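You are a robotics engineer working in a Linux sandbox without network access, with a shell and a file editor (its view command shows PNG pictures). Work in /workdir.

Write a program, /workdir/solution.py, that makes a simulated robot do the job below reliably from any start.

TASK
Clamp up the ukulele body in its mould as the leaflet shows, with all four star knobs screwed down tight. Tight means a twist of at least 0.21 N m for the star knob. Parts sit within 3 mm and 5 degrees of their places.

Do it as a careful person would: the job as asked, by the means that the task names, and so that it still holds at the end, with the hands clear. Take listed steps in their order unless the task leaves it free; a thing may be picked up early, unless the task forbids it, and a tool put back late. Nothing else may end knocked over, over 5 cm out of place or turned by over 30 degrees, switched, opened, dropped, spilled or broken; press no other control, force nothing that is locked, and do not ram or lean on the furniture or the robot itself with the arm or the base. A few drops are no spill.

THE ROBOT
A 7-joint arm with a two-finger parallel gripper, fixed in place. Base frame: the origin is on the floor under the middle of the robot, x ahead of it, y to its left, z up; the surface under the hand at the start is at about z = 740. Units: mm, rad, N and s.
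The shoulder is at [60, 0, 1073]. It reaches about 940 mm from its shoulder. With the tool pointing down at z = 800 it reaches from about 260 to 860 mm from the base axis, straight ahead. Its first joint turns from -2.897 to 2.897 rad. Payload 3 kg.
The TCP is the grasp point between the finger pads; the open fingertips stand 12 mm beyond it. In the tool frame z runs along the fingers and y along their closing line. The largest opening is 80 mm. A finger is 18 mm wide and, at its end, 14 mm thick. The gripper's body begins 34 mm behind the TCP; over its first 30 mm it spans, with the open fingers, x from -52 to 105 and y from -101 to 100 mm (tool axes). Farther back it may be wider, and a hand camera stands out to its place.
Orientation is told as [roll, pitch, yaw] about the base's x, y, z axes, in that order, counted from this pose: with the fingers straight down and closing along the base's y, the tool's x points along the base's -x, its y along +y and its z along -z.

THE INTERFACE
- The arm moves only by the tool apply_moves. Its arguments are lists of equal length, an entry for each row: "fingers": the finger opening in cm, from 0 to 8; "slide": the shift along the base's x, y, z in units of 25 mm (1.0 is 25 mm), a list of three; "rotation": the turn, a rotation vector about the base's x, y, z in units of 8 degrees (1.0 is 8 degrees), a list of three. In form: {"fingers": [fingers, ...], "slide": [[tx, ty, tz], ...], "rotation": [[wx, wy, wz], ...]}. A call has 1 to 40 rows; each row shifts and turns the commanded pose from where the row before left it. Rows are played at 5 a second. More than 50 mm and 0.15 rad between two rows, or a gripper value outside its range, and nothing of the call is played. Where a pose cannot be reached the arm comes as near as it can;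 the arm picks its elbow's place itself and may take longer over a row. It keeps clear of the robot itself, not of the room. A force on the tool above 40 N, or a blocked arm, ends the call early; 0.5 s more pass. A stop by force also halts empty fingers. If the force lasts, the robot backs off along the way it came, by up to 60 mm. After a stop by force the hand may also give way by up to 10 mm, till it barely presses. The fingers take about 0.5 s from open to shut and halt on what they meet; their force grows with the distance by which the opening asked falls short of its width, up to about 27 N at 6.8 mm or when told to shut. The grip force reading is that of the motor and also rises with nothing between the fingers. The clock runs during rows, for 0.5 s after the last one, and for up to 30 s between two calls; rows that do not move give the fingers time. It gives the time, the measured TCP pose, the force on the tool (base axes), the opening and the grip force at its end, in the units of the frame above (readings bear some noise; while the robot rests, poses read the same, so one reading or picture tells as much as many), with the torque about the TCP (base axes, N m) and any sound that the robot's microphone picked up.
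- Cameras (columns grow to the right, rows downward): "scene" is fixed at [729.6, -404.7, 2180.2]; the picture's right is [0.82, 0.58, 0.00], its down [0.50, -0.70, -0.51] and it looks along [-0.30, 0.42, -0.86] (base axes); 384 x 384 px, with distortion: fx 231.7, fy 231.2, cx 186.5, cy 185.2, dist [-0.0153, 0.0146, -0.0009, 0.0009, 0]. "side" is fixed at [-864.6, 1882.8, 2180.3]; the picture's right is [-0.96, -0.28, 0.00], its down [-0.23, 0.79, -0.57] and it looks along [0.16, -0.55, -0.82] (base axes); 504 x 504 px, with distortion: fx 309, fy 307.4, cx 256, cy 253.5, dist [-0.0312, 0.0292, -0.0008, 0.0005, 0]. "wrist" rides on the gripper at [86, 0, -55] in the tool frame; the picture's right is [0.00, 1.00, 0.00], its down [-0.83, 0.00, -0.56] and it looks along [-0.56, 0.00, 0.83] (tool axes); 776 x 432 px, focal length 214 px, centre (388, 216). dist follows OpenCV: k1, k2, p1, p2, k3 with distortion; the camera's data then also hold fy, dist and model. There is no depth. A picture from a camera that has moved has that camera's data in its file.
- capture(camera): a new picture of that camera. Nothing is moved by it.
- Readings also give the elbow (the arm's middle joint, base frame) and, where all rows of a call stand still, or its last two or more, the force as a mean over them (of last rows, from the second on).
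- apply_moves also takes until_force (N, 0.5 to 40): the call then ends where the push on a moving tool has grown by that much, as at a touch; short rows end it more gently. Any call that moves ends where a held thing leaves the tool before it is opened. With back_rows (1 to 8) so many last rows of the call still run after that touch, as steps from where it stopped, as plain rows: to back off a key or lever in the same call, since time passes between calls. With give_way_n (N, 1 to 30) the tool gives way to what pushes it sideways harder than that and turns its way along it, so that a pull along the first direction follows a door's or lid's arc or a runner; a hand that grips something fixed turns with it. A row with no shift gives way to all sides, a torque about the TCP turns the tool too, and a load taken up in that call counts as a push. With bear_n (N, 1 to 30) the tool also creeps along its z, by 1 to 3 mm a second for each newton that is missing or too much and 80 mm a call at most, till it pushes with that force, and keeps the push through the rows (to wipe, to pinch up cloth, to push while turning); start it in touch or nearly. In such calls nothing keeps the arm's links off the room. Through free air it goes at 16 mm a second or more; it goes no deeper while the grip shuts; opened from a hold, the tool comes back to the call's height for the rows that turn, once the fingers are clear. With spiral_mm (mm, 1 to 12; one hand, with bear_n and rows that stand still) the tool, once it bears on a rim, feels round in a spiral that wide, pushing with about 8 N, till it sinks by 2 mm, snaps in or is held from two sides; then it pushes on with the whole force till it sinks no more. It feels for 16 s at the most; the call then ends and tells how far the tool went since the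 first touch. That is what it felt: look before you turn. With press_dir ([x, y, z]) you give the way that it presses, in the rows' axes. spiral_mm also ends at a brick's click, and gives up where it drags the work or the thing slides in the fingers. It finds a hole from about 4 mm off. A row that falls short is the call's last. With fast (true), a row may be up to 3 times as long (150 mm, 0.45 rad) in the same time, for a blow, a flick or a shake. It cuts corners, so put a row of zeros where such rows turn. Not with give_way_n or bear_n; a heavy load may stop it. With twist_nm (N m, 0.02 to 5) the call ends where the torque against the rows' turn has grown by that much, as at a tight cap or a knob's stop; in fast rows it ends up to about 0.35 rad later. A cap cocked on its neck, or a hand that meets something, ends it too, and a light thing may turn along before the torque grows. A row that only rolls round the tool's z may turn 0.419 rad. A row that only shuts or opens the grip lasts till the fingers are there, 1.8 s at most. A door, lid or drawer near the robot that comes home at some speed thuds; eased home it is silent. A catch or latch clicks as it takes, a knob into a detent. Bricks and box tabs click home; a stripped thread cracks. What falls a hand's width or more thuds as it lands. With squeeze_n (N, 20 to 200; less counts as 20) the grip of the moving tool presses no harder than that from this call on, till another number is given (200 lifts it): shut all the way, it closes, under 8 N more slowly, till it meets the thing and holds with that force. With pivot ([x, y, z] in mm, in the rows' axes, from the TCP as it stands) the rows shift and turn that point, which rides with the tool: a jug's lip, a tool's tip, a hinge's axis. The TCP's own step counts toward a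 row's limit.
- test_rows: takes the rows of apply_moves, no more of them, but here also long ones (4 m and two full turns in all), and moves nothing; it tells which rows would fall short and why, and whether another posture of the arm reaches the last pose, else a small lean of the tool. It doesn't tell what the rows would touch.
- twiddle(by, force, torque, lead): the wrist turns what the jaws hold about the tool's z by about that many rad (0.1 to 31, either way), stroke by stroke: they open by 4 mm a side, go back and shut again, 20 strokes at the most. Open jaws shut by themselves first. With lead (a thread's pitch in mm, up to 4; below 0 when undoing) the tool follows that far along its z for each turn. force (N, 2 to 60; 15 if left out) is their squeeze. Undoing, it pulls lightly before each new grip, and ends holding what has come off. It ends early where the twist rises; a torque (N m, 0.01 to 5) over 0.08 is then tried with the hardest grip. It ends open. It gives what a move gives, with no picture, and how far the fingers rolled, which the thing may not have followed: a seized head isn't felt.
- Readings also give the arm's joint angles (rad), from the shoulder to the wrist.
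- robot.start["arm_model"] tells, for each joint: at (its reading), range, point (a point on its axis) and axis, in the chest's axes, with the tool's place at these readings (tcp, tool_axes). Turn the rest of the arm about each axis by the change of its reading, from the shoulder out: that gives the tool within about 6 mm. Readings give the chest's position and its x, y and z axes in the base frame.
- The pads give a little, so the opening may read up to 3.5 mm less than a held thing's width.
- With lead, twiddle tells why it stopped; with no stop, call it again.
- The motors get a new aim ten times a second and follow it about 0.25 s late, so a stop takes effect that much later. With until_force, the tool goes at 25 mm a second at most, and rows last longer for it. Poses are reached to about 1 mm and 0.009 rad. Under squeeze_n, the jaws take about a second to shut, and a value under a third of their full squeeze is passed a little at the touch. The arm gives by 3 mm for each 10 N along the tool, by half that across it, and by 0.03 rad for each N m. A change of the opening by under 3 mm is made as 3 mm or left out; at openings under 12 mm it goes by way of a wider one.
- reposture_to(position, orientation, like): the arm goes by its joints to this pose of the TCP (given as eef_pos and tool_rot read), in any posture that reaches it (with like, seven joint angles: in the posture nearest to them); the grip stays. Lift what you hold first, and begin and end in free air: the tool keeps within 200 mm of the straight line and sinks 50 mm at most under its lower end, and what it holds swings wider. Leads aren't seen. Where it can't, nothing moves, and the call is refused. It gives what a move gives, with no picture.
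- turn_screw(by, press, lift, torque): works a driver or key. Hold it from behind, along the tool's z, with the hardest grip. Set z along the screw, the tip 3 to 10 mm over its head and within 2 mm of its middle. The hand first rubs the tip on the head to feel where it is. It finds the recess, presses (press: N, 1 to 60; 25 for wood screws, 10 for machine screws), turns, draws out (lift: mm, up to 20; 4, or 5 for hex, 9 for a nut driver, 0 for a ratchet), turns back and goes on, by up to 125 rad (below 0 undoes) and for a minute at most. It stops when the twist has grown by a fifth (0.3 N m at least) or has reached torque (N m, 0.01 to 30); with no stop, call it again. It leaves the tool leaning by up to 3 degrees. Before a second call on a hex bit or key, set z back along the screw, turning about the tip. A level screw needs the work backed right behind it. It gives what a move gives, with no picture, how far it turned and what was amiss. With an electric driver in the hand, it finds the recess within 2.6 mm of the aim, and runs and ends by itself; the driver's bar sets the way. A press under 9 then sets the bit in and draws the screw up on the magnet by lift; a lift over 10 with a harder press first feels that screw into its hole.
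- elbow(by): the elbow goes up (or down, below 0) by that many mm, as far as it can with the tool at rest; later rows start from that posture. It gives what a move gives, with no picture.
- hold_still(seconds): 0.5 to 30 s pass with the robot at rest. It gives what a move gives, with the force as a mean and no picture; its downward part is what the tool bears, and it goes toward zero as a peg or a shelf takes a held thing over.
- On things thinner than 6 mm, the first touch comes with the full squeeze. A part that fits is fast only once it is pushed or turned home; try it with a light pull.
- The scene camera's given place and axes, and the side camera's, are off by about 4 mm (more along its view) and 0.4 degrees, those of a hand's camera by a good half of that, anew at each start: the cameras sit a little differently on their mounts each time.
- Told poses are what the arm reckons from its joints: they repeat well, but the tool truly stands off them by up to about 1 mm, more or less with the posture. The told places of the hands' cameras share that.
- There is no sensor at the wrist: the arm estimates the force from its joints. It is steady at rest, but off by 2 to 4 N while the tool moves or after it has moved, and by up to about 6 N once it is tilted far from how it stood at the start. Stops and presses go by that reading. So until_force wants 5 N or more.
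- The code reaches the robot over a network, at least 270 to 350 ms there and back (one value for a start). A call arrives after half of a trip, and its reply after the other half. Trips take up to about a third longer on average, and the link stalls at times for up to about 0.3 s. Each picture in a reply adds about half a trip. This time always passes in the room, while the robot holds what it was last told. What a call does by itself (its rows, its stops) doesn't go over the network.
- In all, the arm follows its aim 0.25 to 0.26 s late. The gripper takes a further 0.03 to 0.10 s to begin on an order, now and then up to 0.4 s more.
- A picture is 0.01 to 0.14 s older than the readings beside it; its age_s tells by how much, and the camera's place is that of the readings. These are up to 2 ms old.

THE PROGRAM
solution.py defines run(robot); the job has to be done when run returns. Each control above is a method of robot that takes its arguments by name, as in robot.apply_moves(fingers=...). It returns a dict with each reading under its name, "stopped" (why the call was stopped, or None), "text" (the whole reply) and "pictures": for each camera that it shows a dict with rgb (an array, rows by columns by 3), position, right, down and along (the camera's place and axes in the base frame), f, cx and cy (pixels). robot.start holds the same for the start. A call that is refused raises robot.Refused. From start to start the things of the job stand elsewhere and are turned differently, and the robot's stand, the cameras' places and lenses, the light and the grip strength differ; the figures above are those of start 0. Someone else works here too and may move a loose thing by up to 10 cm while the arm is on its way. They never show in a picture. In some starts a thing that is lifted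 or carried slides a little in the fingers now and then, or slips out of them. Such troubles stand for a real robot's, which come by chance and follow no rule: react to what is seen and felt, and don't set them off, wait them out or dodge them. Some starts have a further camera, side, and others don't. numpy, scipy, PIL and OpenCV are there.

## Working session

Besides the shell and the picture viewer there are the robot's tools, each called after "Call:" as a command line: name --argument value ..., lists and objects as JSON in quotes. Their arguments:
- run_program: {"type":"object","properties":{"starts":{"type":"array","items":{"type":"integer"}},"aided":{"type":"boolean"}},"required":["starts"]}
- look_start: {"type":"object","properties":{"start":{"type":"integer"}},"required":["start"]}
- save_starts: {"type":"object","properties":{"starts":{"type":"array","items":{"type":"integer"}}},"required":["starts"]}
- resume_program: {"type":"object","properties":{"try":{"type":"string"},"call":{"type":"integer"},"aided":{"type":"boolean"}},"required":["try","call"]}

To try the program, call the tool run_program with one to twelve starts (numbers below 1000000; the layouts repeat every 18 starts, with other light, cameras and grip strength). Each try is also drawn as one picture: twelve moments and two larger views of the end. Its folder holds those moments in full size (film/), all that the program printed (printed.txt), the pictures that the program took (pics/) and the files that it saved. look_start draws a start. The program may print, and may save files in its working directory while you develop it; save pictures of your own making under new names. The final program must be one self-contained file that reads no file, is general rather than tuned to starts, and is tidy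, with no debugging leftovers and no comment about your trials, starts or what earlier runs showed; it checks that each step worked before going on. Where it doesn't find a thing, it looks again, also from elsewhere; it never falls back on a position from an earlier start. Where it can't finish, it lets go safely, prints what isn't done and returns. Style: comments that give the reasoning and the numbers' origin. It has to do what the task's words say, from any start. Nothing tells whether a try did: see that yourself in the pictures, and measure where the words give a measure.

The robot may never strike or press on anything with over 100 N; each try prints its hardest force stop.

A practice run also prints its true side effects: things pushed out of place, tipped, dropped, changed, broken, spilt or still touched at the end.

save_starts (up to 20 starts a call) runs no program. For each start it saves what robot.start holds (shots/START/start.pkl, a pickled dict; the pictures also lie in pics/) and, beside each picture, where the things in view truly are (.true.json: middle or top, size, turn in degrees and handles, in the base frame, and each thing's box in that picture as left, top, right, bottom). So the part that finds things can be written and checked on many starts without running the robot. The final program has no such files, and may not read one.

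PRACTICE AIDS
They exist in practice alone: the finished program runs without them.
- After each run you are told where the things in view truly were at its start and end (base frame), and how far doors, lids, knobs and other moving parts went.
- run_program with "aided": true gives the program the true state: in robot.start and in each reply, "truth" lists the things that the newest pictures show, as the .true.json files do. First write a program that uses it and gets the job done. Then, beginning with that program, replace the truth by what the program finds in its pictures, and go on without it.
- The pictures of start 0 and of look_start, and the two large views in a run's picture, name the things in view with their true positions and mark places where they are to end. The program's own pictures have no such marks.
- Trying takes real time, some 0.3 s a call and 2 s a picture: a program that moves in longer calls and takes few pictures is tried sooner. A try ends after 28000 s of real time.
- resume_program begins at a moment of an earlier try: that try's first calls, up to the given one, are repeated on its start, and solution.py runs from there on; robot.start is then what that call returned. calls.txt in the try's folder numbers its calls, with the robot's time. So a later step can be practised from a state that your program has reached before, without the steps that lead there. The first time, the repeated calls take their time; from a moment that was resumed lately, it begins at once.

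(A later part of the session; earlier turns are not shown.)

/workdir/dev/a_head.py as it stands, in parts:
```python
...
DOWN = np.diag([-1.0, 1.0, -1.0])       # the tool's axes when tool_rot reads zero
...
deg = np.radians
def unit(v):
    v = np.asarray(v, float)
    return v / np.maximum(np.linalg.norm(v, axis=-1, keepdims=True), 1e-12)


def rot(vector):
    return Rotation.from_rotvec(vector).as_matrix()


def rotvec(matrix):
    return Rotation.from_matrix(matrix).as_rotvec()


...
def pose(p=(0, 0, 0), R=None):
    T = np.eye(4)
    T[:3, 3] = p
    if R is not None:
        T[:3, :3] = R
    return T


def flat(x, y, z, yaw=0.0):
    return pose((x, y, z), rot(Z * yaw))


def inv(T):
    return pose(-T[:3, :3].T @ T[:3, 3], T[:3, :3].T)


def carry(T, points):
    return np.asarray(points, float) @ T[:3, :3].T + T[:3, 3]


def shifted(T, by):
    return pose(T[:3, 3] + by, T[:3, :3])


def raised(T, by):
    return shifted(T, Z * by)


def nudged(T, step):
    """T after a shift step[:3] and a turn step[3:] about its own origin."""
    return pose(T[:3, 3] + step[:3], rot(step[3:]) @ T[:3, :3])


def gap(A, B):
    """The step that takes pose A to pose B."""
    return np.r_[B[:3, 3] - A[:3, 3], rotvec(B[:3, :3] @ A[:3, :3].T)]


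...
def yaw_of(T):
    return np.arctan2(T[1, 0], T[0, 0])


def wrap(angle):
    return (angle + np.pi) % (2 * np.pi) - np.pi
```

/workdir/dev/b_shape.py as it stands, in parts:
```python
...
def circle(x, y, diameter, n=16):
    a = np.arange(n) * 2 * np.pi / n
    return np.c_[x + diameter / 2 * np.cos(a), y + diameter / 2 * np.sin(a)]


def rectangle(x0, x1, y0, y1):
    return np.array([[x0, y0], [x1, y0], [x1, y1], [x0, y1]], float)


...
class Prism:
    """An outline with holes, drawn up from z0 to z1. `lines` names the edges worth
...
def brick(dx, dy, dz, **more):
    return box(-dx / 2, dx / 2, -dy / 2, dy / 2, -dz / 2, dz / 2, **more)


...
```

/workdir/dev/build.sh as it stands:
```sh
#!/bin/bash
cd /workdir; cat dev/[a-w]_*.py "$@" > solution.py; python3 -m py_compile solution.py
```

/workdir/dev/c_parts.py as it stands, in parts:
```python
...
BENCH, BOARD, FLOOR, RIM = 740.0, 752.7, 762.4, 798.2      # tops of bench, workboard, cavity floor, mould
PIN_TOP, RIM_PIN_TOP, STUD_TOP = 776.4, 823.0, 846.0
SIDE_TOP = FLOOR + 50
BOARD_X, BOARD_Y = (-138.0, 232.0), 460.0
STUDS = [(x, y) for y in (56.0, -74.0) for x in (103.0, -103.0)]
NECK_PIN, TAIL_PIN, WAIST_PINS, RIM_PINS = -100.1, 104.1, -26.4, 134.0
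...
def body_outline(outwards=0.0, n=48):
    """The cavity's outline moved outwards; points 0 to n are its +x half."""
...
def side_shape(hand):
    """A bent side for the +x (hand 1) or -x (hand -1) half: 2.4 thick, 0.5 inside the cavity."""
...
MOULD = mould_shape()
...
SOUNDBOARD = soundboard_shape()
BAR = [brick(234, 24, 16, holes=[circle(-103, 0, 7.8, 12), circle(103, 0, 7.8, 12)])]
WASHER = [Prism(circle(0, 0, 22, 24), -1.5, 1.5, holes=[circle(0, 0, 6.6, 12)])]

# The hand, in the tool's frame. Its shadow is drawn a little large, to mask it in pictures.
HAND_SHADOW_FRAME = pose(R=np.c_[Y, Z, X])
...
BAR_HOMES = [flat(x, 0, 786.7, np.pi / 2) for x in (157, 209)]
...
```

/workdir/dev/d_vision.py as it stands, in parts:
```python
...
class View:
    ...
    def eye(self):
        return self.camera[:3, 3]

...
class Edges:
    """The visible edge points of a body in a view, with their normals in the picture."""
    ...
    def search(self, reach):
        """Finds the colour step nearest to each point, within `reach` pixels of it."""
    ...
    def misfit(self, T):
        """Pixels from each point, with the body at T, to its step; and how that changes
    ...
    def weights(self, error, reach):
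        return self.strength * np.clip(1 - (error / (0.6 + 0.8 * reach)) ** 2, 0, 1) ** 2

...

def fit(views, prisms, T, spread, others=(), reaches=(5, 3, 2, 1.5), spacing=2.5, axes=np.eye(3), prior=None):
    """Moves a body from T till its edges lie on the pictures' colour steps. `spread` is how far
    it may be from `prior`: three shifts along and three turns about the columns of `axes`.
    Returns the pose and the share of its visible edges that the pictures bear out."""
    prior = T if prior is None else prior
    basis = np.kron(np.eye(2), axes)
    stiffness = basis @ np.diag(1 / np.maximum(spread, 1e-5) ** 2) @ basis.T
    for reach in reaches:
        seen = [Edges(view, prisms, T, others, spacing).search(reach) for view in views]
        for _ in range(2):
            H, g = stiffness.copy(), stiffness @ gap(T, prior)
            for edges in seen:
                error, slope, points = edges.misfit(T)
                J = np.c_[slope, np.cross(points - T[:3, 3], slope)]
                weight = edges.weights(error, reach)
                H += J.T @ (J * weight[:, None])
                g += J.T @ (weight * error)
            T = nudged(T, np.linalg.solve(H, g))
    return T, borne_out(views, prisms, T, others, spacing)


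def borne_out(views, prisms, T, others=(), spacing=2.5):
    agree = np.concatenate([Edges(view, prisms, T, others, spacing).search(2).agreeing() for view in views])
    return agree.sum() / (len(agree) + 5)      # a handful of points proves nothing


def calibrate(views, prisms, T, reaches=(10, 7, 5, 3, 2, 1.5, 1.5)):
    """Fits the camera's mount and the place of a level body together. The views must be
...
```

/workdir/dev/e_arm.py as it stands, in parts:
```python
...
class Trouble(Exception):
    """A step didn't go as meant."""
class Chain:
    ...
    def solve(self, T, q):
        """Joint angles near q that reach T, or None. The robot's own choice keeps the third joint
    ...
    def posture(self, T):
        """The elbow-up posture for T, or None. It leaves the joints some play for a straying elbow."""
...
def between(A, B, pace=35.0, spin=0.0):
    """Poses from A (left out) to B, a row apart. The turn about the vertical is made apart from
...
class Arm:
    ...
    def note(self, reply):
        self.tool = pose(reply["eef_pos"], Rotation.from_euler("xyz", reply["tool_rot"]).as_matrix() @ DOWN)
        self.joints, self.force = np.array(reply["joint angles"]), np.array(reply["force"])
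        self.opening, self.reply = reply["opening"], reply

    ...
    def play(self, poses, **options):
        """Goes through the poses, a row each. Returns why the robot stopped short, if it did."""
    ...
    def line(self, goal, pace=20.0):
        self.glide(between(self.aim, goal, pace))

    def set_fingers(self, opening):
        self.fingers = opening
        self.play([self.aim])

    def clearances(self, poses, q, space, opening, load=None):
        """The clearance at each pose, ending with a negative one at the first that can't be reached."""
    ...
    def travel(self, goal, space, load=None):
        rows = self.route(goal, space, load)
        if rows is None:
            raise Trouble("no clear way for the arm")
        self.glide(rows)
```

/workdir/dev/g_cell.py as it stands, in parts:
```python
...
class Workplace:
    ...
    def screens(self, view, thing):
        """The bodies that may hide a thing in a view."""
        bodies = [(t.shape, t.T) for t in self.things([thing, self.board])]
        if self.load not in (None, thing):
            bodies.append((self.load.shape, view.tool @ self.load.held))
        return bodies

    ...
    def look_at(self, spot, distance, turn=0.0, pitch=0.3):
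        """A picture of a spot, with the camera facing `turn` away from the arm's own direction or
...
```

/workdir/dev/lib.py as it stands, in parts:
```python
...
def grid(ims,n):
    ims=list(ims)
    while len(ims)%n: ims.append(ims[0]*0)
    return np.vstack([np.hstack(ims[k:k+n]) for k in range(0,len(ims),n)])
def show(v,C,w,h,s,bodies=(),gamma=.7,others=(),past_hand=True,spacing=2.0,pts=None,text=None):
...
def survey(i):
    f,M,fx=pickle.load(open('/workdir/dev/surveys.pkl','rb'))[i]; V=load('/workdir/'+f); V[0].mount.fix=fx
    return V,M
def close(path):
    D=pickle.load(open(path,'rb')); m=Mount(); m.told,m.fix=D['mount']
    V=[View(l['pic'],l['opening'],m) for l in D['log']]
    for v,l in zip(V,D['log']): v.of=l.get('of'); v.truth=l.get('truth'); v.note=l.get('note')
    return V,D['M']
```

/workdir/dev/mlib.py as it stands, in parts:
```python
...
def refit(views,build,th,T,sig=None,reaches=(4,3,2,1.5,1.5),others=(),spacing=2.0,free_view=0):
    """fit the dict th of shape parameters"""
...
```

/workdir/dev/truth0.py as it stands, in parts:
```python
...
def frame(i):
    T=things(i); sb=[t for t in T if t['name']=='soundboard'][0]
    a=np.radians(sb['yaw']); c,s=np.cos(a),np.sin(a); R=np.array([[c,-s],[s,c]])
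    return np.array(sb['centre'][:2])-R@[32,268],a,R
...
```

View /workdir/v/a.png

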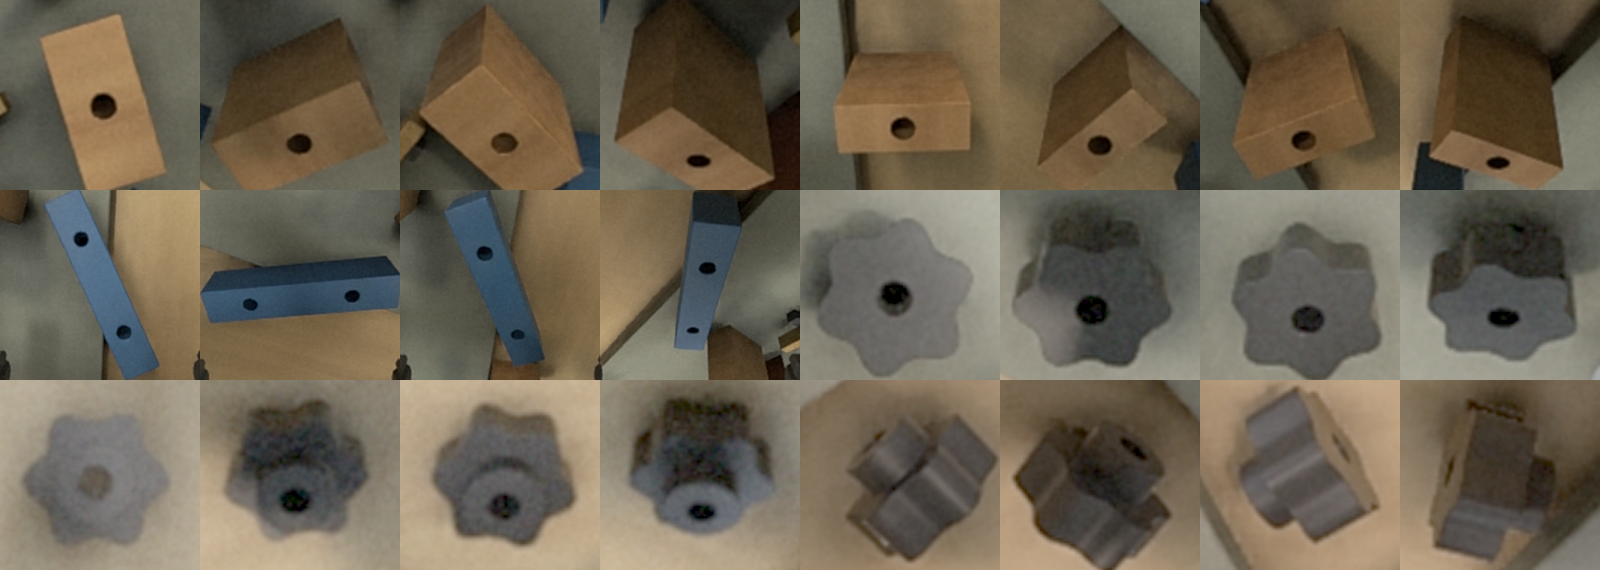

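```bash
cd /workdir; cat > dev/m6.py <<'E'
exec(open('/workdir/dev/mlib.py').read())
def knob(p):
    a=np.arange(48)*np.pi/24; r=p['r']+p['a']*np.cos(6*a)+p['b']*np.cos(12*a)
    return [Prism(np.c_[r*np.cos(a),r*np.sin(a)],9.5-p['h'],9.5,holes=[circle(0,0,p['hole'],12)]),Prism(circle(0,0,p['boss'],20),p['z0'],9.5-p['h'],holes=[circle(0,0,p['hole'],12)],lines='bu')]
B={'neck block':(lambda p:[brick(p['x'],p['y'],p['z'],holes=[circle(p['hx'],p['hy'],p['d'])])],dict(x=22,y=44,z=49,hx=0,hy=0,d=6)),
'tail block':(lambda p:[brick(p['x'],p['y'],p['z'],holes=[circle(p['hx'],p['hy'],p['d'])])],dict(x=14,y=36,z=49,hx=0,hy=0,d=6)),
'waist spreader':(lambda p:[brick(p['x'],p['y'],p['z'],holes=[circle(p['hx'],s*p['hy'],p['d']) for s in (1,-1)])],dict(x=19,y=96,z=24,hx=0,hy=25,d=7)),
'star knob':(knob,dict(r=13.3,a=1.7,b=0,h=10,hole=6,boss=14,z0=-9.5))}
ims=[]
for i in (12,8,1):
    V,M=close(f'runs/012_start{i}/close.pkl')
    keys={(v.of['name'],tuple(v.of['centre'])):v.of for v in V if v.of}
    for (n,c),t in keys.items():
        vs=[v for v in V if v.of and tuple(v.of['centre'])==c]
        build,th=B[n]; Rs=[rot(Z*deg(t['yaw']+y))@rot(ax*deg(t['tilt']))@rot(Z*s) for y in (0,90,180,270) for ax in ((X,Y) if t['tilt'] else (X,)) for s in ((0,np.pi/6) if 'knob' in n else (0,))]
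        T,s=max((fit(vs,build(th),pose(np.array(c)+[0,0,1],R),[3,3,3,.1,.1,.1],reaches=(6,4,3,2),spacing=1.5) for R in Rs),key=lambda x:x[1])
        print(i,n,t['tilt'],T[:3,3]-c,round(s,2),'tilt',np.degrees(np.arccos(T[2,2])).round(1),end=' ')
        th=refit(vs,build,th,T,spacing=1.2,reaches=(3,2,2,1.5))
        if 'knob' in n: ims+=[show(v,c,200,190,3,[(build(th),T)],gamma=.5,spacing=1.5) for v in vs[:2]]
cv2.imwrite('v/a.png',grid(ims,7))
E
python3 dev/m6.py
```

```text
12 neck block 0 [0.87 0.36 0.73] 0.85 tilt 0.2 rms 0.36 w 0.74 x=21.80 y=43.46 z=49.02 hx=0.01 hy=0.12 d=6.78
12 tail block 0 [1.07 0.67 1.04] 0.9 tilt 0.4 rms 0.34 w 0.74 x=14.06 y=35.83 z=49.03 hx=-0.07 hy=-0.01 d=6.48
12 waist spreader 0 [1.08 0.49 0.7 ] 0.82 tilt 0.9 rms 0.46 w 0.77 x=18.63 y=95.29 z=23.83 hx=-0.06 hy=25.02 d=7.08
12 star knob 0 [2.02 0.31 1.07] 0.74 tilt 0.6 rms 0.36 w 0.73 r=13.72 a=1.59 b=-0.01 h=11.44 hole=6.46 boss=17.22(±1.3) z0=-9.04(±0.9)
8 neck block 0 [1.56 0.47 1.31] 0.87 tilt 0.2 rms 0.4 w 0.74 x=21.65 y=43.42 z=49.02 hx=-0.16 hy=-0.09 d=6.39
8 tail block 0 [1.68 0.61 1.23] 0.91 tilt 0.1 rms 0.39 w 0.72 x=14.06 y=35.68 z=49.10 hx=0.02 hy=0.03 d=6.25
8 waist spreader 10 [1.78 0.24 0.45] 0.85 tilt 9.1 rms 0.36 w 0.79 x=18.55 y=95.34 z=23.95 hx=0.05 hy=25.00 d=6.71
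8 star knob 180 [1.18 0.61 3.01] 0.58 tilt 179.1 rms 0.42 w 0.64 r=13.68 a=1.48 b=0.06 h=10.62 hole=6.23 boss=15.78 z0=-8.38
8 star knob 0 [1.15 0.73 1.76] 0.74 tilt 1.3 rms 0.35 w 0.72 r=13.59 a=1.53 b=0.04 h=11.12 hole=6.03 boss=13.59(±2.2) z0=-8.82(±1.4)
1 neck block 0 [-0.78 -0.32  1.04] 0.9 tilt 0.2 rms 0.35 w 0.8 x=21.59 y=43.76 z=49.04 hx=0.06 hy=-0.01 d=6.80
1 tail block 90 [-0.89 -0.66  1.31] 0.52 tilt 90.4 rms 0.6 w 0.42 x=14.07 y=35.88 z=49.24 hx=-1.04 hy=1.69 d=6.63(±0.2)
1 waist spreader 0 [-1.06 -0.76  1.04] 0.85 tilt 0.7 rms 0.35 w 0.81 x=18.49 y=95.77 z=24.08 hx=0.05 hy=25.03 d=7.11
1 star knob 90 [-1.26 -0.77  1.57] 0.66 tilt 90.1 rms 0.43 w 0.6 r=13.44 a=1.77 b=0.06 h=11.50 hole=7.04(±0.2) boss=15.02 z0=-9.50
1 star knob 0 [-1.28 -0.49  1.69] 0.71 tilt 1.6 rms 0.33 w 0.73 r=13.53 a=1.58 b=0.06 h=11.64 hole=6.19 boss=16.47(±1.0) z0=-9.92(±0.8)
1 star knob 18 [-1.22 -0.46  1.03] 0.74 tilt 17.5 rms 0.37 w 0.75 r=13.65 a=1.63 b=-0.04 h=11.48 hole=6.35 boss=14.35(±2.0) z0=-10.83(±1.4)
```

View /workdir/v/a.png

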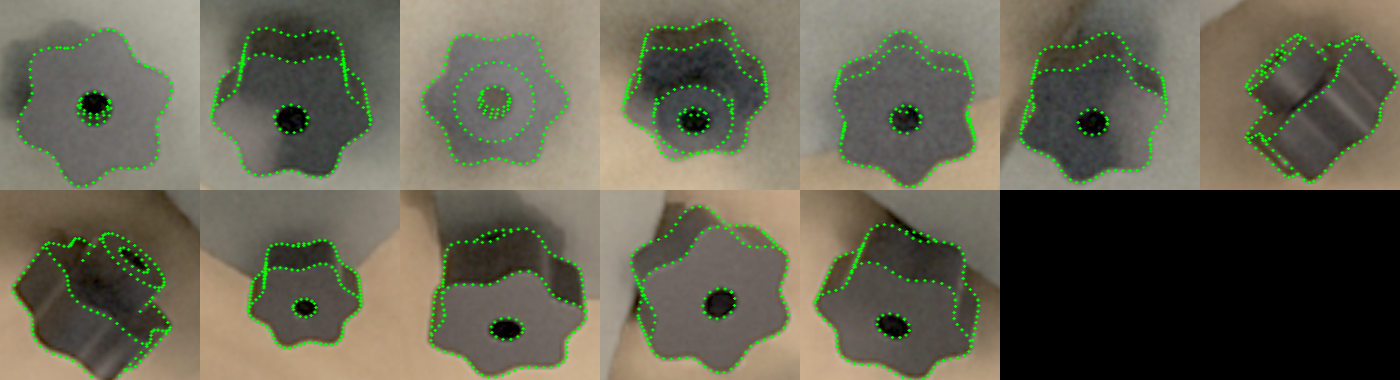

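```bash
cd /workdir
python3 - <<'E'
p='/workdir/dev/c_parts.py'; s=open(p).read()
s=s.replace("# The hand, in the tool's frame.",'''NECK_BLOCK = [brick(43.6, 21.7, 49, holes=[circle(0, 0, 6.6, 12)])]
TAIL_BLOCK = [brick(35.8, 14, 49, holes=[circle(0, 0, 6.4, 12)])]
SPREADER = [brick(95.6, 18.6, 24, holes=[circle(x, 0, 7, 12) for x in (-25, 25)])]
LOBES = 13.6 + 1.6 * np.cos(np.arange(36) * np.pi / 3)      # six lobes, one of them on the x axis
KNOB = [Prism(circle(0, 0, 2, 36) * LOBES[:, None], -2, 9.5, holes=[circle(0, 0, 6.2, 12)]),
        Prism(circle(0, 0, 15.2), -9.5, -2, holes=[circle(0, 0, 6.2, 12)], lines="bu")]

# The hand, in the tool's frame.''')
open(p,'w').write(s)
E
cat > dev/d_kit.py <<'E'
# ----------------------------------------------------------------------------
# The parts: where each waits, where it belongs and how it is held
# ----------------------------------------------------------------------------
class Grip:
    """The tool's pose in a part's frame, the width between the pads, and how much it is disliked."""

    def __init__(self, at, closing, width, approach=-Z, cost=0.0):
        y = unit(closing)
        self.T, self.width, self.cost = pose(at, np.c_[np.cross(y, approach), y, approach]), width, cost


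def from_above(at, closing, width, cost=0.0, leans=(0,)):
    """Grips from above with the camera on either side, leaning about the closing line."""
    return [Grip(at, side * np.array(closing, float), width, rot(unit(closing) * deg(lean)) @ -Z, cost + abs(lean) / 10)
            for side in (1, -1) for lean in leans]


def turns(count, over=False):
    """The turns about z, and the flips, that leave a part looking the same."""
    return [pose(R=rot(Z * 2 * np.pi * k / count) @ flip)
            for k in range(count) for flip in ([np.eye(3), rot(X * np.pi)] if over else [np.eye(3)])]


class Part(Thing):
    """`home` and `seat` are in the mould's frame. `depth` is how far the part slides between
    meeting its pins or pocket and its seat; `over` is the height at which it is clear of all."""

    def __init__(self, name, shape, home, seat, twins, grips, depth, over):
        super().__init__(name, shape)
        self.home, self.seat, self.twins, self.grips, self.depth, self.over = home, seat, twins, grips, depth, over
        self.held = None      # its pose in the tool's frame while it is in the hand


LEANS = (0, -12, 12, -24, 24)


def side(hand):
    # Held by its wall between two pockets, near its centre of mass. 14 mm of it stand out of the mould.
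    wall = body_outline(-1.7)[:49]
    k = np.argmin(np.abs(wall[:, 1] - 20))
    along = wall[k + 1] - wall[k - 1]
    grips = from_above((hand * wall[k, 0], wall[k, 1], 26.5), (hand * along[1], -along[0], 0), 2.4)
    home = flat(0, -285, BOARD + 25, -np.pi / 2) @ flat(15 * hand, -1.1, 0)
    return Part("bent side", side_shape(hand), home, flat(0, 0, FLOOR + 25), turns(1), grips, RIM - FLOOR, 55)


def block(name, shape, y):
    # The fingers are wider than the gap to the wall allows, so they may sit off the middle.
    width = 2 * shape[0].high[0]
    grips = [g for off in (0, -4.5, 4.5) for g in from_above((0, off, 22), X, width, abs(off) / 10, LEANS)]
    return Part(name, shape, None, flat(0, y, FLOOR + 24.5), turns(2, True), grips, PIN_TOP - FLOOR, 62)


def spreader():
    return Part("waist spreader", SPREADER, None, flat(0, WAIST_PINS, FLOOR + 12), turns(2, True),
                from_above((0, 0, 12), Y, 18.6, 0, LEANS), PIN_TOP - FLOOR, 62)


def brace(name, length, home, y):
    # The neck block is in the fingers' way at the medium brace's middle.
    grips = [g for off in (0, -34, 34) for g in from_above((off, 0, 5), Y, 7, abs(off) / 20, LEANS)]
    return Part(name, [brick(length, 7, 10)], home, flat(0, y, SIDE_TOP - 5.6), turns(2, True), grips, 9.5, 20)


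def soundboard():
    # One finger goes into the sound hole and the other to the waist, where the two edges are nearest.
    # Each flat pad bridges a hollow edge and so stands off it a little.
    grips = []
    for hand in (1, -1):
        closing = unit([hand * 52.7, 11.5, 0])
        grips += from_above(np.array([0, -44, 7]) + 37.4 * closing, closing, 34.6, 0, (0, -12, 12))
    return Part("soundboard", SOUNDBOARD, flat(32, 268, 767.9, np.pi / 2), flat(0, 0, SIDE_TOP + 1.25), turns(1),
                grips, RIM_PIN_TOP - SIDE_TOP, 18)


def bar(home, y):
    grips = from_above((0, 0, 7.5), Y, 24, 0, (0,))
    return Part("clamp bar", BAR, home, flat(0, y, BAR_TOP - 8), turns(2, True), grips, STUD_TOP - BAR_TOP + 16, 40)


def washer(k, x, y):
    grips = [g for a in range(0, 180, 30) for g in from_above((0, 0, 9), rot(Z * deg(a)) @ Y, 22)]
    return Part("washer", WASHER, flat(-58 + 70 * k, 382, 764.2), flat(x, y, BAR_TOP + 1.5), turns(12), grips,
                STUD_TOP - BAR_TOP, 24)


def knob(x, y):
    return Part("star knob", KNOB, None, flat(x, y, BAR_TOP + 3 + 9.5), turns(6), from_above((0, 0, 7), Y, 26.8),
                STUD_TOP - BAR_TOP - 3, 22)


def kit():
    """All parts, in the leaflet's order."""
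    return ([side(1), side(-1), block("neck block", NECK_BLOCK, NECK_PIN), block("tail block", TAIL_BLOCK, TAIL_PIN),
             spreader(), brace("long brace", 160.5, flat(-33, -428, 765.8), 55),
             brace("short brace", 100, flat(147, -345, 765.8, np.pi / 2), -8),
             brace("medium brace", 115, flat(147, -428, 765.8), -80), soundboard(),
             bar(BAR_HOMES[0], 56), bar(BAR_HOMES[1], -74)]
            + [washer(k, *stud) for k, stud in enumerate(STUDS)] + [knob(*stud) for stud in STUDS])


E
sed -i 's/^BOARD_X, BOARD_Y/BAR_TOP = SIDE_TOP + 2.5 + 16\nBOARD_X, BOARD_Y/' dev/c_parts.py
cat > dev/h_job.py <<'E'
def backed(tool, by):
    return shifted(tool, -by * tool[:3, 2])


class Job(Workplace):
    def __init__(self, robot):
        super().__init__(robot)
        self.parts = kit()

    def refit(self, part, views, spread=(3, 3, 1, 0.02, 0.02, 0.05)):
        T, share = fit(views, part.shape, part.T, spread, self.screens(views[-1], part))
        say(part.name, 'refit', gap(part.T, T) * [1, 1, 1, 57, 57, 57], share)
        part.T = T
        return share

    def choose(self, part):
        space, options = self.space(part), []
        seat = self.mould.T @ part.seat
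        for grip, twin, goal_twin in itertools.product(part.grips, part.twins, part.twins):
            take, put = part.T @ twin @ grip.T, seat @ goal_twin @ grip.T
            if max(take[2, 2], put[2, 2]) < -0.7:
                options.append((grip, twin, goal_twin, take, put))
        cache, best = {}, None
        def rate(T, opening):
            key = (T.round(1).tobytes(), T[:3, :3].round(2).tobytes())
            if key not in cache:
                q = self.arm.chain.posture(T)
                cache[key] = (-100, 0) if q is None else (next(self.arm.clearances([T], q, space, opening)), q[6])
            return cache[key]
        for grip, twin, goal_twin, take, put in options:
            (a, qa), (b, qb) = rate(take, max(13, grip.width + 9)), rate(put, max(13, grip.width + 5))
            cost = grip.cost + 6 / max(a, 0.01) + 6 / max(b, 0.01) + 0.1 * abs(qa - qb)
            if min(a, b) > 0.7 and (best is None or cost < best[0]):
                best = (cost, grip, twin, goal_twin, a, b)
        if best is None:
            raise Trouble("no grip")
        say(part.name, 'grip', best[1].T[:3, 3], best[1].T[:3, 1], 'cost/clear', best[0], best[4], best[5])
        part.T = part.T @ best[2]
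        return best[1], part.seat @ best[3]

    def take(self, part, grip):
        arm = self.arm
        arm.fingers = 80
        self.travel(backed(part.T @ grip.T, 50))
        self.refit(part, [arm.look()])
        arm.set_fingers(max(13, grip.width + 9))
        arm.line(backed(part.T @ grip.T, 15))
        stop = arm.play(between(arm.aim, part.T @ grip.T, 4), until_force=7)
        arm.set_fingers(0)
        say('gripped', stop, arm.opening, arm.force, gap(part.T @ grip.T, arm.tool) * [1, 1, 1, 57, 57, 57])
        part.held, self.load = inv(grip.T), part
        arm.line(raised(arm.aim, 30), 10)

    def see_load(self, view):
        part, tool = self.load, view.tool
        T, share = fit([view], part.shape, tool @ part.held, (2, 0.4, 2, 0.02, 0.06, 0.02), self.screens(view, part),
                       reaches=(6, 4, 2.5, 1.5), spacing=1.5, axes=tool[:3, :3])
        say('held', gap(part.held, inv(tool) @ T) * [1, 1, 1, 57, 57, 57], share)
        part.held = inv(tool) @ T

    def see_mould(self, view):
        T, share = fit([view], MOULD, self.mould.T, (1.5, 1.5, 1, 0.003, 0.003, 0.005), self.screens(view, self.mould),
                       reaches=(3, 2, 1.5), spacing=3)
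        say('mould', gap(self.mould.T, T) * [1, 1, 1, 57, 57, 57], share)
        return T

    def put(self, part, grip, seat):
        arm = self.arm
        aside = -24 * Y if 'spreader' in part.name else 0 * Y
        self.travel(raised(self.mould.T @ shifted(seat, aside), part.over) @ inv(part.held))
        view = arm.look()
        self.see_load(view)
        M = self.see_mould(view)
        goal = M @ seat @ inv(part.held)
        if 'spreader' in part.name:
            arm.line(shifted(raised(goal, 36), M[:3, :3] @ aside))
            say('slide', arm.play(between(arm.aim, raised(goal, 36), 3), until_force=8), arm.force)
        arm.line(raised(goal, part.depth + 3))
        for h in (part.depth - 3, 0.3 if part.name != 'washer' else 3):
            stop = arm.play(between(arm.aim, raised(goal, h), 2.5), until_force=7)
            say('down', h, stop and stop[:40], arm.force, (np.kron(np.eye(2), M[:3, :3].T) @ gap(raised(goal, h), arm.tool)) * [1, 1, 1, 57, 57, 57])
            if stop or part.name == 'star knob':
                break
        self.see_load(arm.look())
        if part.name == 'star knob':
            for k in range(4):
                r = arm.robot.twiddle(by=25, force=20, torque=0.3, lead=1.0)
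                arm.note(r); arm.aim = arm.tool; arm.fingers = arm.opening
                say(r['text'][:330], arm.tool[:3, 3] - goal[:3, 3])
                if r['stopped']: break
        part.T, self.load = arm.tool @ part.held, None
        arm.set_fingers(max(13, grip.width + 5))
        arm.line(backed(arm.aim, 45))
        arm.set_fingers(80)
        self.refit(part, [arm.look()], (2, 2, 3, 0.05, 0.05, 0.03))
        say('==', part.name, gap(seat, inv(M) @ part.T) * [1, 1, 1, 57, 57, 57])


E
cat > dev/x4.py <<'E'
import pickle
LOG=[]; OUT=open('log.txt','w')
np.set_printoptions(precision=2,suppress=True,linewidth=200)
def say(*a):
    print(f'[{len(LOG)}]',*[round(float(x),2) if isinstance(x,(float,np.floating)) else x for x in a],file=OUT,flush=True)
def logged(arm):
    cap=arm.robot.capture
    def look():
        r=cap(camera='wrist'); v=View(r['pictures']['wrist'],arm.opening,arm.mount); arm.tool=v.tool
        LOG.append(dict(pic=r['pictures']['wrist'],opening=arm.opening,truth=r.get('truth'))); return v
    arm.look=look
def run(robot):
    w=Job(robot); logged(w.arm)
    try:
        w.survey(); M=w.mould.T
        for p in w.parts:
            if p.home is not None: p.T=M@p.home
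        w.look_at(carry(M,[220,-280,760]),250); w.look_at(carry(M,[-60,450,760]),220); w.look_at(carry(M,[150,450,760]),220)
        seen={(t['name'],tuple(t['centre'])):t for l in LOG for t in l['truth'] or [] if t['name'] in('neck block','tail block','waist spreader','star knob')}
        for (n,c),t in seen.items():
            p=[p for p in w.parts if p.name==n and p.T is None][0]; p.T=flat(*(np.array(c)+[1,0,1]),deg(t['yaw']+(0 if 'knob' in n else 90))); p.tilt=t['tilt']
        for p in w.parts:
            if getattr(p,'tilt',0) or p.T is None: continue
            try:
                grip,seat=w.choose(p); w.take(p,grip); w.put(p,grip,seat)
            except Trouble as e:
                say('TROUBLE',p.name,e)
                if w.load: raise
    finally:
        pickle.dump(dict(log=LOG,M=w.mould.T,mount=(w.arm.mount.told,w.arm.mount.fix)),open('close.pkl','wb'))
E
mv dev/d_kit.py dev/c_zkit.py; dev/build.sh dev/x4.py
```

```text
(no output)
```

Call:
run_program --starts '[12]' --aided true

```text
start 12: the program crashed; ended at 195 s after 106 calls; force stops 0; side effects: mould brace medium is still touched; picture: runs/013_start12/film.png
truly, at the start (base frame, mm): bent side middle [427.0, -372.0, 778.0], turned -180.0 degrees; bent side middle [427.0, -257.0, 778.0], turned -180.0 degrees; neck block middle [590.0, -294.0, 778.0], turned -102.0 degrees; tail block middle [680.0, -428.0, 765.0], turned -90.0 degrees; waist spreader middle [658.0, -340.0, 765.0], turned 27.0 degrees; medium brace middle [575.0, -458.0, 766.0], turned -90.0 degrees; short brace middle [575.0, -375.0, 766.0], turned 0.0 degrees; long brace middle [395.0, -458.0, 766.0], turned -90.0 degrees; soundboard middle [460.0, 238.0, 768.0], turned 0.0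 degrees; clamp bar middle [585.0, -30.0, 787.0], turned 0.0 degrees; clamp bar middle [637.0, -30.0, 787.0], turned 0.0 degrees; thick washer middle [440.0, 352.0, 764.0], turned -90.0 degrees; thick washer middle [510.0, 352.0, 764.0], turned -90.0 degrees; thick washer middle [580.0, 352.0, 764.0], turned -90.0 degrees; star knob middle [459.0, 392.0, 762.0], turned -88.0 degrees; star knob middle [348.0, 411.0, 762.0], turned -100.0 degrees
truly, at the end (base frame, mm): bent side middle [396.0, -322.0, 778.0], turned 178.0 degrees; bent side middle [427.0, -257.0, 778.0], turned -180.0 degrees; neck block middle [444.0, -129.0, 795.0], turned -82.0 degrees; tail block middle [467.0, 68.0, 780.0], turned -110.0 degrees; waist spreader middle [658.0, -340.0, 765.0], turned 27.0 degrees; medium brace middle [575.0, -457.0, 796.0], turned -90.0 degrees; short brace middle [432.0, -36.0, 767.0], turned 91.0 degrees; long brace middle [428.0, 25.0, 767.0], turned -90.0 degrees; soundboard middle [460.0, 238.0, 768.0], turned 0.0 degrees; clamp bar middle [585.0, -30.0, 787.0], turned 0.0 degrees; clamp bar middle [637.0, -30.0, 787.0], turned 0.0 degrees; star knob middle [459.0, 392.0, 762.0], turned -88.0 degrees; star knob middle [348.0, 411.0, 762.0], turned -100.0 degrees; star knob middle [551.0, 452.0, 749.0], turned -11.0 degrees; teal t-shirt middle [658.0, -680.0, 772.0], its own corners (two of the hem, then the upper outer ends) [[579.0, -685.0, 741.0], [651.0, -676.0, 741.0], [708.0, -779.0, 741.0], [604.0, -604.0, 741.0]], the middle of its top edge [742.0, -703.0, 745.0], 20% lying open
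Traceback (most recent call last):
  File "solution.py", line 1083, in run
    grip,seat=w.choose(p); w.take(p,grip); w.put(p,grip,seat)
                                           ~~~~~^^^^^^^^^^^^^
  File "solution.py", line 1030, in put
    self.travel(raised(self.mould.T @ shifted(seat, aside), part.over) @ inv(part.held))
    ~~~~~~~~~~~^^^^^^^^^^^^^^^^^^^^^^^^^^^^^^^^^^^^^^^^^^^^^^^^^^^^^^^^^^^^^^^^^^^^^^^^^
  File "solution.py", line 908, in travel
    self.arm.travel(goal, self.space(), self.load)
    ~~~~~~~~~~~~~~~^^^^^^^^^^^^^^^^^^^^^^^^^^^^^^^
  File "solution.py", line 852, in travel
    raise Trouble("no clear way for the arm")
<run_path>.Trouble: no clear way for the arm
```

```bash
cd /workdir; cat runs/013_start12/log.txt
```

```text
[8] bent side grip [70.81 20.5  26.5 ] [-0.86  0.51 -0.  ] cost/clear 2.0 20.0 3.7
[9] bent side refit [-1.59 -0.18  0.17 -0.16 -0.01  0.16] 0.08
[9] gripped None 0.0 [-2.3 -0.5  0.1] [ 0.13 -0.04  0.17  0.06  0.07 -0.46]
[10] held [ 6.08 -0.98 -3.87  0.73  0.56  0.41] 0.21
[10] mould [-1.53 -0.68 -0.04  0.01  0.11  0.02] 0.96
[10] down 32.8 None [-0.4  0.4  1.1] [-0.54 -0.24 -0.28  0.35  0.03 -0.03]
[10] down 0.3 None [-1.3  0.   0.8] [ 0.16 -0.34  0.63  0.32 -0.02 -0.14]
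[11] held [-0.36 -0.16  0.46  0.43 -0.31 -0.77] 0.4
[12] bent side refit [-0.14  0.21  0.13 -0.   -0.43 -0.12] 0.31
[12] == bent side [ 1.78 -0.03  0.49  0.42 -1.09  0.57]
[12] TROUBLE bent side no grip
[12] neck block grip [ 0.  0. 22.] [1. 0. 0.] cost/clear 6.8 3.04 1.25
[13] neck block refit [ 0.03  0.09 -0.29 -0.34 -0.08 -0.79] 0.95
[13] gripped None 43.3 [-0.8 -0.1 -0.9] [ 0.6   0.48  0.19 -0.11 -0.11 -0.09]
[14] held [-0.17  1.07  0.31  0.01 -0.1   0.7 ] 0.86
[14] mould [-0.24  0.08  0.41  0.02  0.01 -0.06] 0.98
[14] down 11.0 stopped in row 3: the force on the tool  [-2.   0.2  0.6] [-0.11 -0.49  2.26 -0.1   0.1   0.28]
[15] held [ 0.16  0.01  0.03 -0.13 -0.83  0.63] 0.95
[16] neck block refit [ 1.23  0.26 -1.17 -1.49  0.41  0.56] 0.14
[16] == neck block [ 3.38 -0.55 12.2  -0.69  0.58  0.19]
[16] tail block grip [ 0.  -4.5 22. ] [-1. -0. -0.] cost/clear 5.81 17.09 1.58
[17] tail block refit [-0.31  0.46  0.02 -0.18  0.09 -0.66] 0.87
[17] gripped None 35.3 [0.1 0.4 0.8] [ 0.93  0.07  0.27  0.1   0.03 -0.1 ]
[18] held [-0.32  0.57 -0.08  1.05 -0.11  0.6 ] 0.94
[18] mould [0.17 1.38 0.15 0.05 0.05 0.06] 0.96
[18] down 11.0 stopped in row 3: the force on the tool  [-1.9 -0.3  0. ] [ 0.21 -0.55  3.25 -0.03  0.11  0.28]
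[19] held [ 0.62  0.07 -0.42  0.2  -0.58  0.43] 0.89
[20] tail block refit [-0.26 -0.34  0.45  0.39 -0.85  0.37] 0.24
[20] == tail block [ 2.14 -2.02 14.94  1.01 -0.93  0.15]
[20] TROUBLE waist spreader no grip
[20] long brace grip [0. 0. 5.] [0. 1. 0.] cost/clear 2.05 6.1 6.23
[21] long brace refit [-1.66 -0.54 -1.73  0.12 -0.46 -0.09] 0.96
[21] gripped None 6.2 [-1.4  1.  -0.5] [ 0.36  0.31  0.26  0.17 -0.17  0.04]
[22] held [ 0.29  1.04 -0.71  0.69  0.04  0.21] 0.97
[22] mould [ 0.45  2.02 -0.    0.13  0.02  0.01] 0.96
[22] down 6.5 None [-0.8  0.5 -0.3] [ 0.59  0.24  0.55  0.1   0.02 -0.15]
[22] down 0.3 None [-1.5  0.   0.5] [ 0.28 -0.26 -0.15  0.21  0.02 -0.15]
[23] held [ 0.04  0.02 -0.56 -0.01 -0.15  0.  ] 0.93
[24] long brace refit [  1.58  -0.52 -15.15   0.53  -8.93   0.18] 0.43
[24] == long brace [  1.98  -0.73 -14.56   0.66  -9.07   0.07]
[24] short brace grip [0. 0. 5.] [0. 1. 0.] cost/clear 1.39 6.1 20.0
[25] short brace refit [-1.85 -0.97 -0.92  0.32 -0.21 -0.07] 0.95
[25] gripped None 6.0 [-1.   0.8  0.6] [-0.83  0.83  0.05 -0.03 -0.01 -0.03]
[26] held [-0.05  0.91  0.32  0.29 -0.12  0.32] 0.94
[26] mould [-0.55 -1.8  -0.48 -0.02  0.04  0.  ] 0.98
[26] down 6.5 None [-0.9 -0.5  1.3] [ 0.48  0.07  0.3  -0.09  0.07  0.11]
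[26] down 0.3 None [-1.5  1.1  1.7] [ 0.28  0.07 -0.2   0.03  0.07  0.23]
[27] held [-1.    0.02  0.09  0.    0.4   0.03] 0.91
[28] short brace refit [ 0.82  1.06 -5.77  0.14 -2.18  1.6 ] 0.44
[28] == short brace [ 2.76  2.79 -5.79  0.22 -2.51  1.76]
[28] medium brace grip [-34.   0.   5.] [-0. -1. -0.] cost/clear 5.81 4.49 4.5
[29] medium brace refit [-2.08 -1.02 -0.88  0.07 -0.58  0.02] 0.94
[29] gripped stopped in row 4: the force on the tool changed by as much as was asked; the commanded pose now lies on the row's line, as far along as the tool got 6.0 [-1.7  0.9  0.6] [ 0.39 -0.77  2.47 -0.18  0.1   0.01]
[29] TROUBLE medium brace no clear way for the arm
```

```bash
cd /workdir; cat > dev/t7.py <<'E'
exec(open('/workdir/dev/lib.py').read())
V,M=close('runs/013_start12/close.pkl'); K=kit()
print(M[:3,3],V[0].mount.fix[:3,3],np.degrees(rotvec(V[0].mount.fix[:3,:3])),(V[0].mount.told@V[0].mount.fix)[:3,3])
ims=[show(V[8],carry(M,[0,-320,790]),640,400,1,[(K[0].shape,M@K[0].home),(K[1].shape,M@K[1].home)]),
     show(V[14],carry(M,[0,-100,790]),640,400,2,[(MOULD,M)],pts=carry(M,[[0,NECK_PIN,PIN_TOP]]))]
cv2.imwrite('v/a.png',grid(ims,2))
E
python3 dev/t7.py
```

```text
[429.38 -28.96   1.26] [ 0.81 -2.76 -1.68] [-0.32 -0.25  0.16] [ 87.68   1.74 -55.46]
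```

View /workdir/v/a.png

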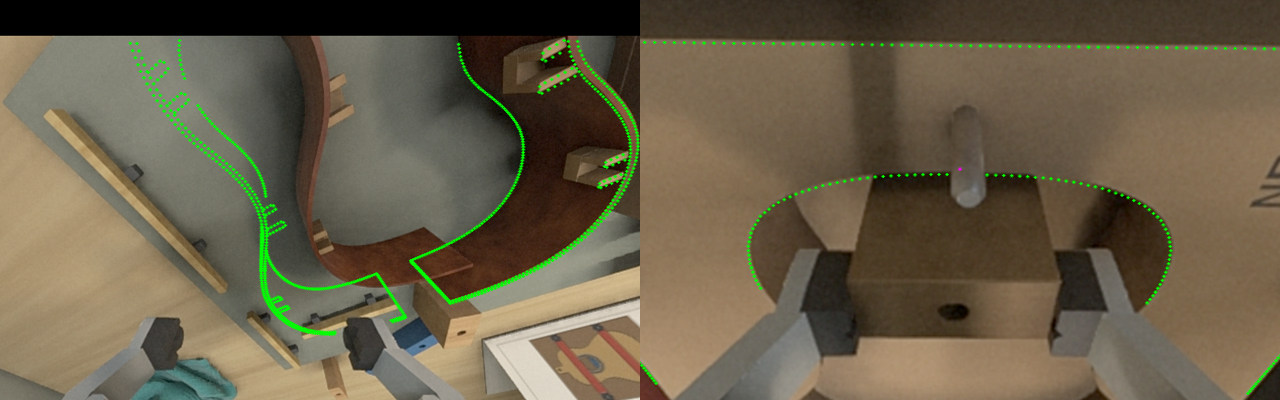

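```bash
cd /workdir; cat > dev/t8.py <<'E'
exec(open('/workdir/dev/lib.py').read())
V,M=close('runs/013_start12/close.pkl'); m=V[0].mount
use=[0,1,2,3,4,5,9,13,14,17,18,21,22,25,26]
def per():
  for k in use:
    v=V[k]; M0=M@flat(0,0,RIM)
    sh=[Prism(rectangle(-118,118,-152,152),BOARD-RIM,0,holes=[body_outline()],lines='t')]+[Prism(circle(x,y,6,8),0,STUD_TOP-RIM,lines='u') for x,y in STUDS]
    T,s=fit([v],sh,M0,[9,9,9,.05,.05,.05],reaches=(4,3,2,1.5,1.5),spacing=2)
    e=Edges(v,sh,T,spacing=2).search(1.5); w=e.weights(e.offset,1.5)
    cam=M0@inv(T)@v.camera   # where the camera truly is if the mould is at M
    print(k,'yaw',np.degrees(wrap(yaw_of(v.tool)+np.pi)).round(),'z',v.tool[2,3].round(),'cam err world',gap(v.camera,cam)*[1,1,1,57,57,57],'tool',v.tool[:3,:3].T@gap(v.camera,cam)[:3],round(s,2),np.sqrt(np.sum(w*e.offset**2)/w.sum()).round(2),(np.sum(w*e.offset)/w.sum()).round(2))
per()
M=calibrate([V[k] for k in use],MOULD,M,(4,3,2,1.5,1.5)); print(M[:3,3],m.fix[:3,3],np.degrees(rotvec(m.fix[:3,:3])),(m.told@m.fix)[:3,3])
E
python3 dev/t8.py
```

```text
0 yaw 0.0 z 1012.0 cam err world [-0.24  0.65  0.2  -0.08 -0.07  0.01] tool [ 0.24  0.65 -0.2 ] 0.97 0.21 0.05
1 yaw 1.0 z 933.0 cam err world [-0.05  0.85 -0.08 -0.14 -0.01  0.02] tool [0.01 0.85 0.09] 0.97 0.22 0.04
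2 yaw 90.0 z 933.0 cam err world [-0.06  0.28  0.11 -0.09  0.    0.04] tool [-0.28  0.06 -0.11] 0.97 0.21 0.01
3 yaw 161.0 z 932.0 cam err world [-0.02  0.31  0.22 -0.05 -0.07 -0.02] tool [-0.12 -0.29 -0.22] 0.98 0.24 0.07
4 yaw -80.0 z 931.0 cam err world [-0.16  0.07 -0.19 -0.11  0.01 -0.01] tool [ 0.1  -0.14  0.19] 0.95 0.24 0.03
5 yaw -27.0 z 922.0 cam err world [ 1.37  1.46  0.49 -0.08  0.04  0.1 ] tool [-0.37  1.93 -0.62] 0.91 0.04 -0.0
9 yaw 59.0 z 870.0 cam err world [-0.33  0.78  0.1  -0.01 -0.13 -0.02] tool [-0.5   0.68 -0.1 ] 0.97 0.26 0.03
13 yaw 90.0 z 873.0 cam err world [ 0.28  0.29 -0.31 -0.02 -0.02  0.06] tool [-0.29 -0.28  0.31] 0.98 0.22 0.01
14 yaw 91.0 z 824.0 cam err world [ 0.25  0.78  0.24 -0.12 -0.12  0.03] tool [-0.77 -0.26 -0.24] 0.95 0.29 -0.04
17 yaw 90.0 z 872.0 cam err world [-0.65 -0.49 -0.06 -0.1   0.01 -0.03] tool [ 0.49  0.65 -0.04] 0.93 0.25 0.06
18 yaw 91.0 z 824.0 cam err world [-0.67 -0.12 -0.05 -0.14 -0.   -0.05] tool [0.12 0.67 0.04] 0.88 0.23 0.0
21 yaw 0.0 z 833.0 cam err world [-0.73 -0.02 -0.15 -0.13 -0.02  0.  ] tool [ 0.73 -0.01  0.15] 0.87 0.25 0.02
22 yaw 0.0 z 812.0 cam err world [-0.76 -0.3   0.09 -0.15 -0.01  0.02] tool [ 0.76 -0.3  -0.1 ] 0.86 0.25 -0.02
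25 yaw -180.0 z 833.0 cam err world [-0.17  1.28  0.65  0.07 -0.08  0.02] tool [-0.17 -1.29 -0.65] 0.91 0.27 -0.0
26 yaw -179.0 z 813.0 cam err world [-0.27  1.23  0.87  0.1  -0.1   0.03] tool [-0.26 -1.23 -0.88] 0.88 0.24 0.01
[429.56 -28.95   2.35] [ 1.09 -2.16 -2.46] [-0.31 -0.41  0.37] [ 87.63   2.01 -56.44]
```

```bash
cd /workdir; python3 - <<'E'
p='/workdir/dev/d_vision.py'; s=open(p).read()
a=s.index("def fit("); b=s.index("def borne_out")
s=s[:a]+'''def fit(views, prisms, T, spread, others=(), reaches=(5, 3, 2, 1.5), spacing=2.5, axes=np.eye(3)):
    """Moves a body from T till its edges lie on the pictures' colour steps. `spread` is how far
    it may stray: three shifts along the columns of `axes` and three turns about its middle.
    Returns the pose and the share of its visible edges that the pictures bear out."""
    middle = pose((prisms[0].low + prisms[0].high) / 2)
    first, basis = T @ middle, np.kron(np.eye(2), axes)
    stiffness = basis @ np.diag(1 / np.maximum(spread, 1e-5) ** 2) @ basis.T
    for reach in reaches:
        seen = [Edges(view, prisms, T, others, spacing).search(reach) for view in views]
        for _ in range(2):
            centred = T @ middle
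            H, g = stiffness.copy(), stiffness @ gap(centred, first)
            for edges in seen:
                error, slope, points = edges.misfit(T)
                J = np.c_[slope, np.cross(points - centred[:3, 3], slope)]
                weight = edges.weights(error, reach)
                H += J.T @ (J * weight[:, None])
                g += J.T @ (weight * error)
            T = nudged(centred, np.linalg.solve(H, g)) @ inv(middle)
    return T, borne_out(views, prisms, T, others, spacing)


'''+s[b:]
open(p,'w').write(s)
E
cat > dev/t9.py <<'E'
exec(open('/workdir/dev/lib.py').read())
V,M=close('runs/013_start12/close.pkl'); m=V[0].mount
ims=[]
pins=[Prism(circle(x,y,4,12),FLOOR,PIN_TOP,lines='tu') for x,y in [(0,NECK_PIN),(0,TAIL_PIN),(25,WAIST_PINS),(-25,WAIST_PINS)]]
for k,y in ((9,NECK_PIN),(10,NECK_PIN),(11,NECK_PIN),(2,NECK_PIN),(3,NECK_PIN),(4,NECK_PIN),(2,TAIL_PIN),(3,TAIL_PIN),(4,TAIL_PIN),(1,TAIL_PIN),(13,WAIST_PINS),(17,WAIST_PINS)):
    v=V[k]; T,s=fit([v],MOULD,M,[2,2,1,.005,.005,.01],reaches=(3,2,1.5,1.5),spacing=2)
    ims.append(show(v,carry(T,[25*(y==WAIST_PINS),y,771]),200,200,6,[(pins,T)],spacing=1.5,text=k))
for k,sh,y in ((13,NECK_BLOCK,NECK_PIN),(14,NECK_BLOCK,NECK_PIN),(17,TAIL_BLOCK,TAIL_PIN),(18,TAIL_BLOCK,TAIL_PIN)):
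    v=V[k]; T,s=fit([v],MOULD,M,[2,2,1,.005,.005,.01],reaches=(3,2,1.5,1.5),spacing=2)
    B=v.tool@pose((0,0,22),DOWN@rot(Z*np.pi/2))
    B,s=max((fit([v],sh,shifted(B,v.tool[:3,0]*d),(3,1,2,.03,.06,.03),reaches=(6,4,2.5,1.5),spacing=1.5,axes=v.tool[:3,:3]) for d in (-4.5,0,4.5)),key=lambda x:x[1])
    print(k,carry(inv(T)@B,[[0,0,-24.5],[0,0,24.5]]).ravel(),y,s)
    ims.append(show(v,B[:3,3],200,200,1.6,[(sh,B)],spacing=2,text=k))
cv2.imwrite('v/a.png',grid(ims,8))
E
python3 dev/t9.py
```

```text
13 [   1.09 -100.17  824.18    1.06 -100.19  873.18] -100.1 0.8596491228070176
14 [   2.19 -100.08  776.14    2.3  -100.77  825.13] -100.1 0.695906432748538
17 [  1.73 104.88 824.36   0.77 104.77 873.35] 104.1 0.9444444444444444
18 [  2.58 102.78 777.32   2.49 101.47 826.31] 104.1 0.904
```

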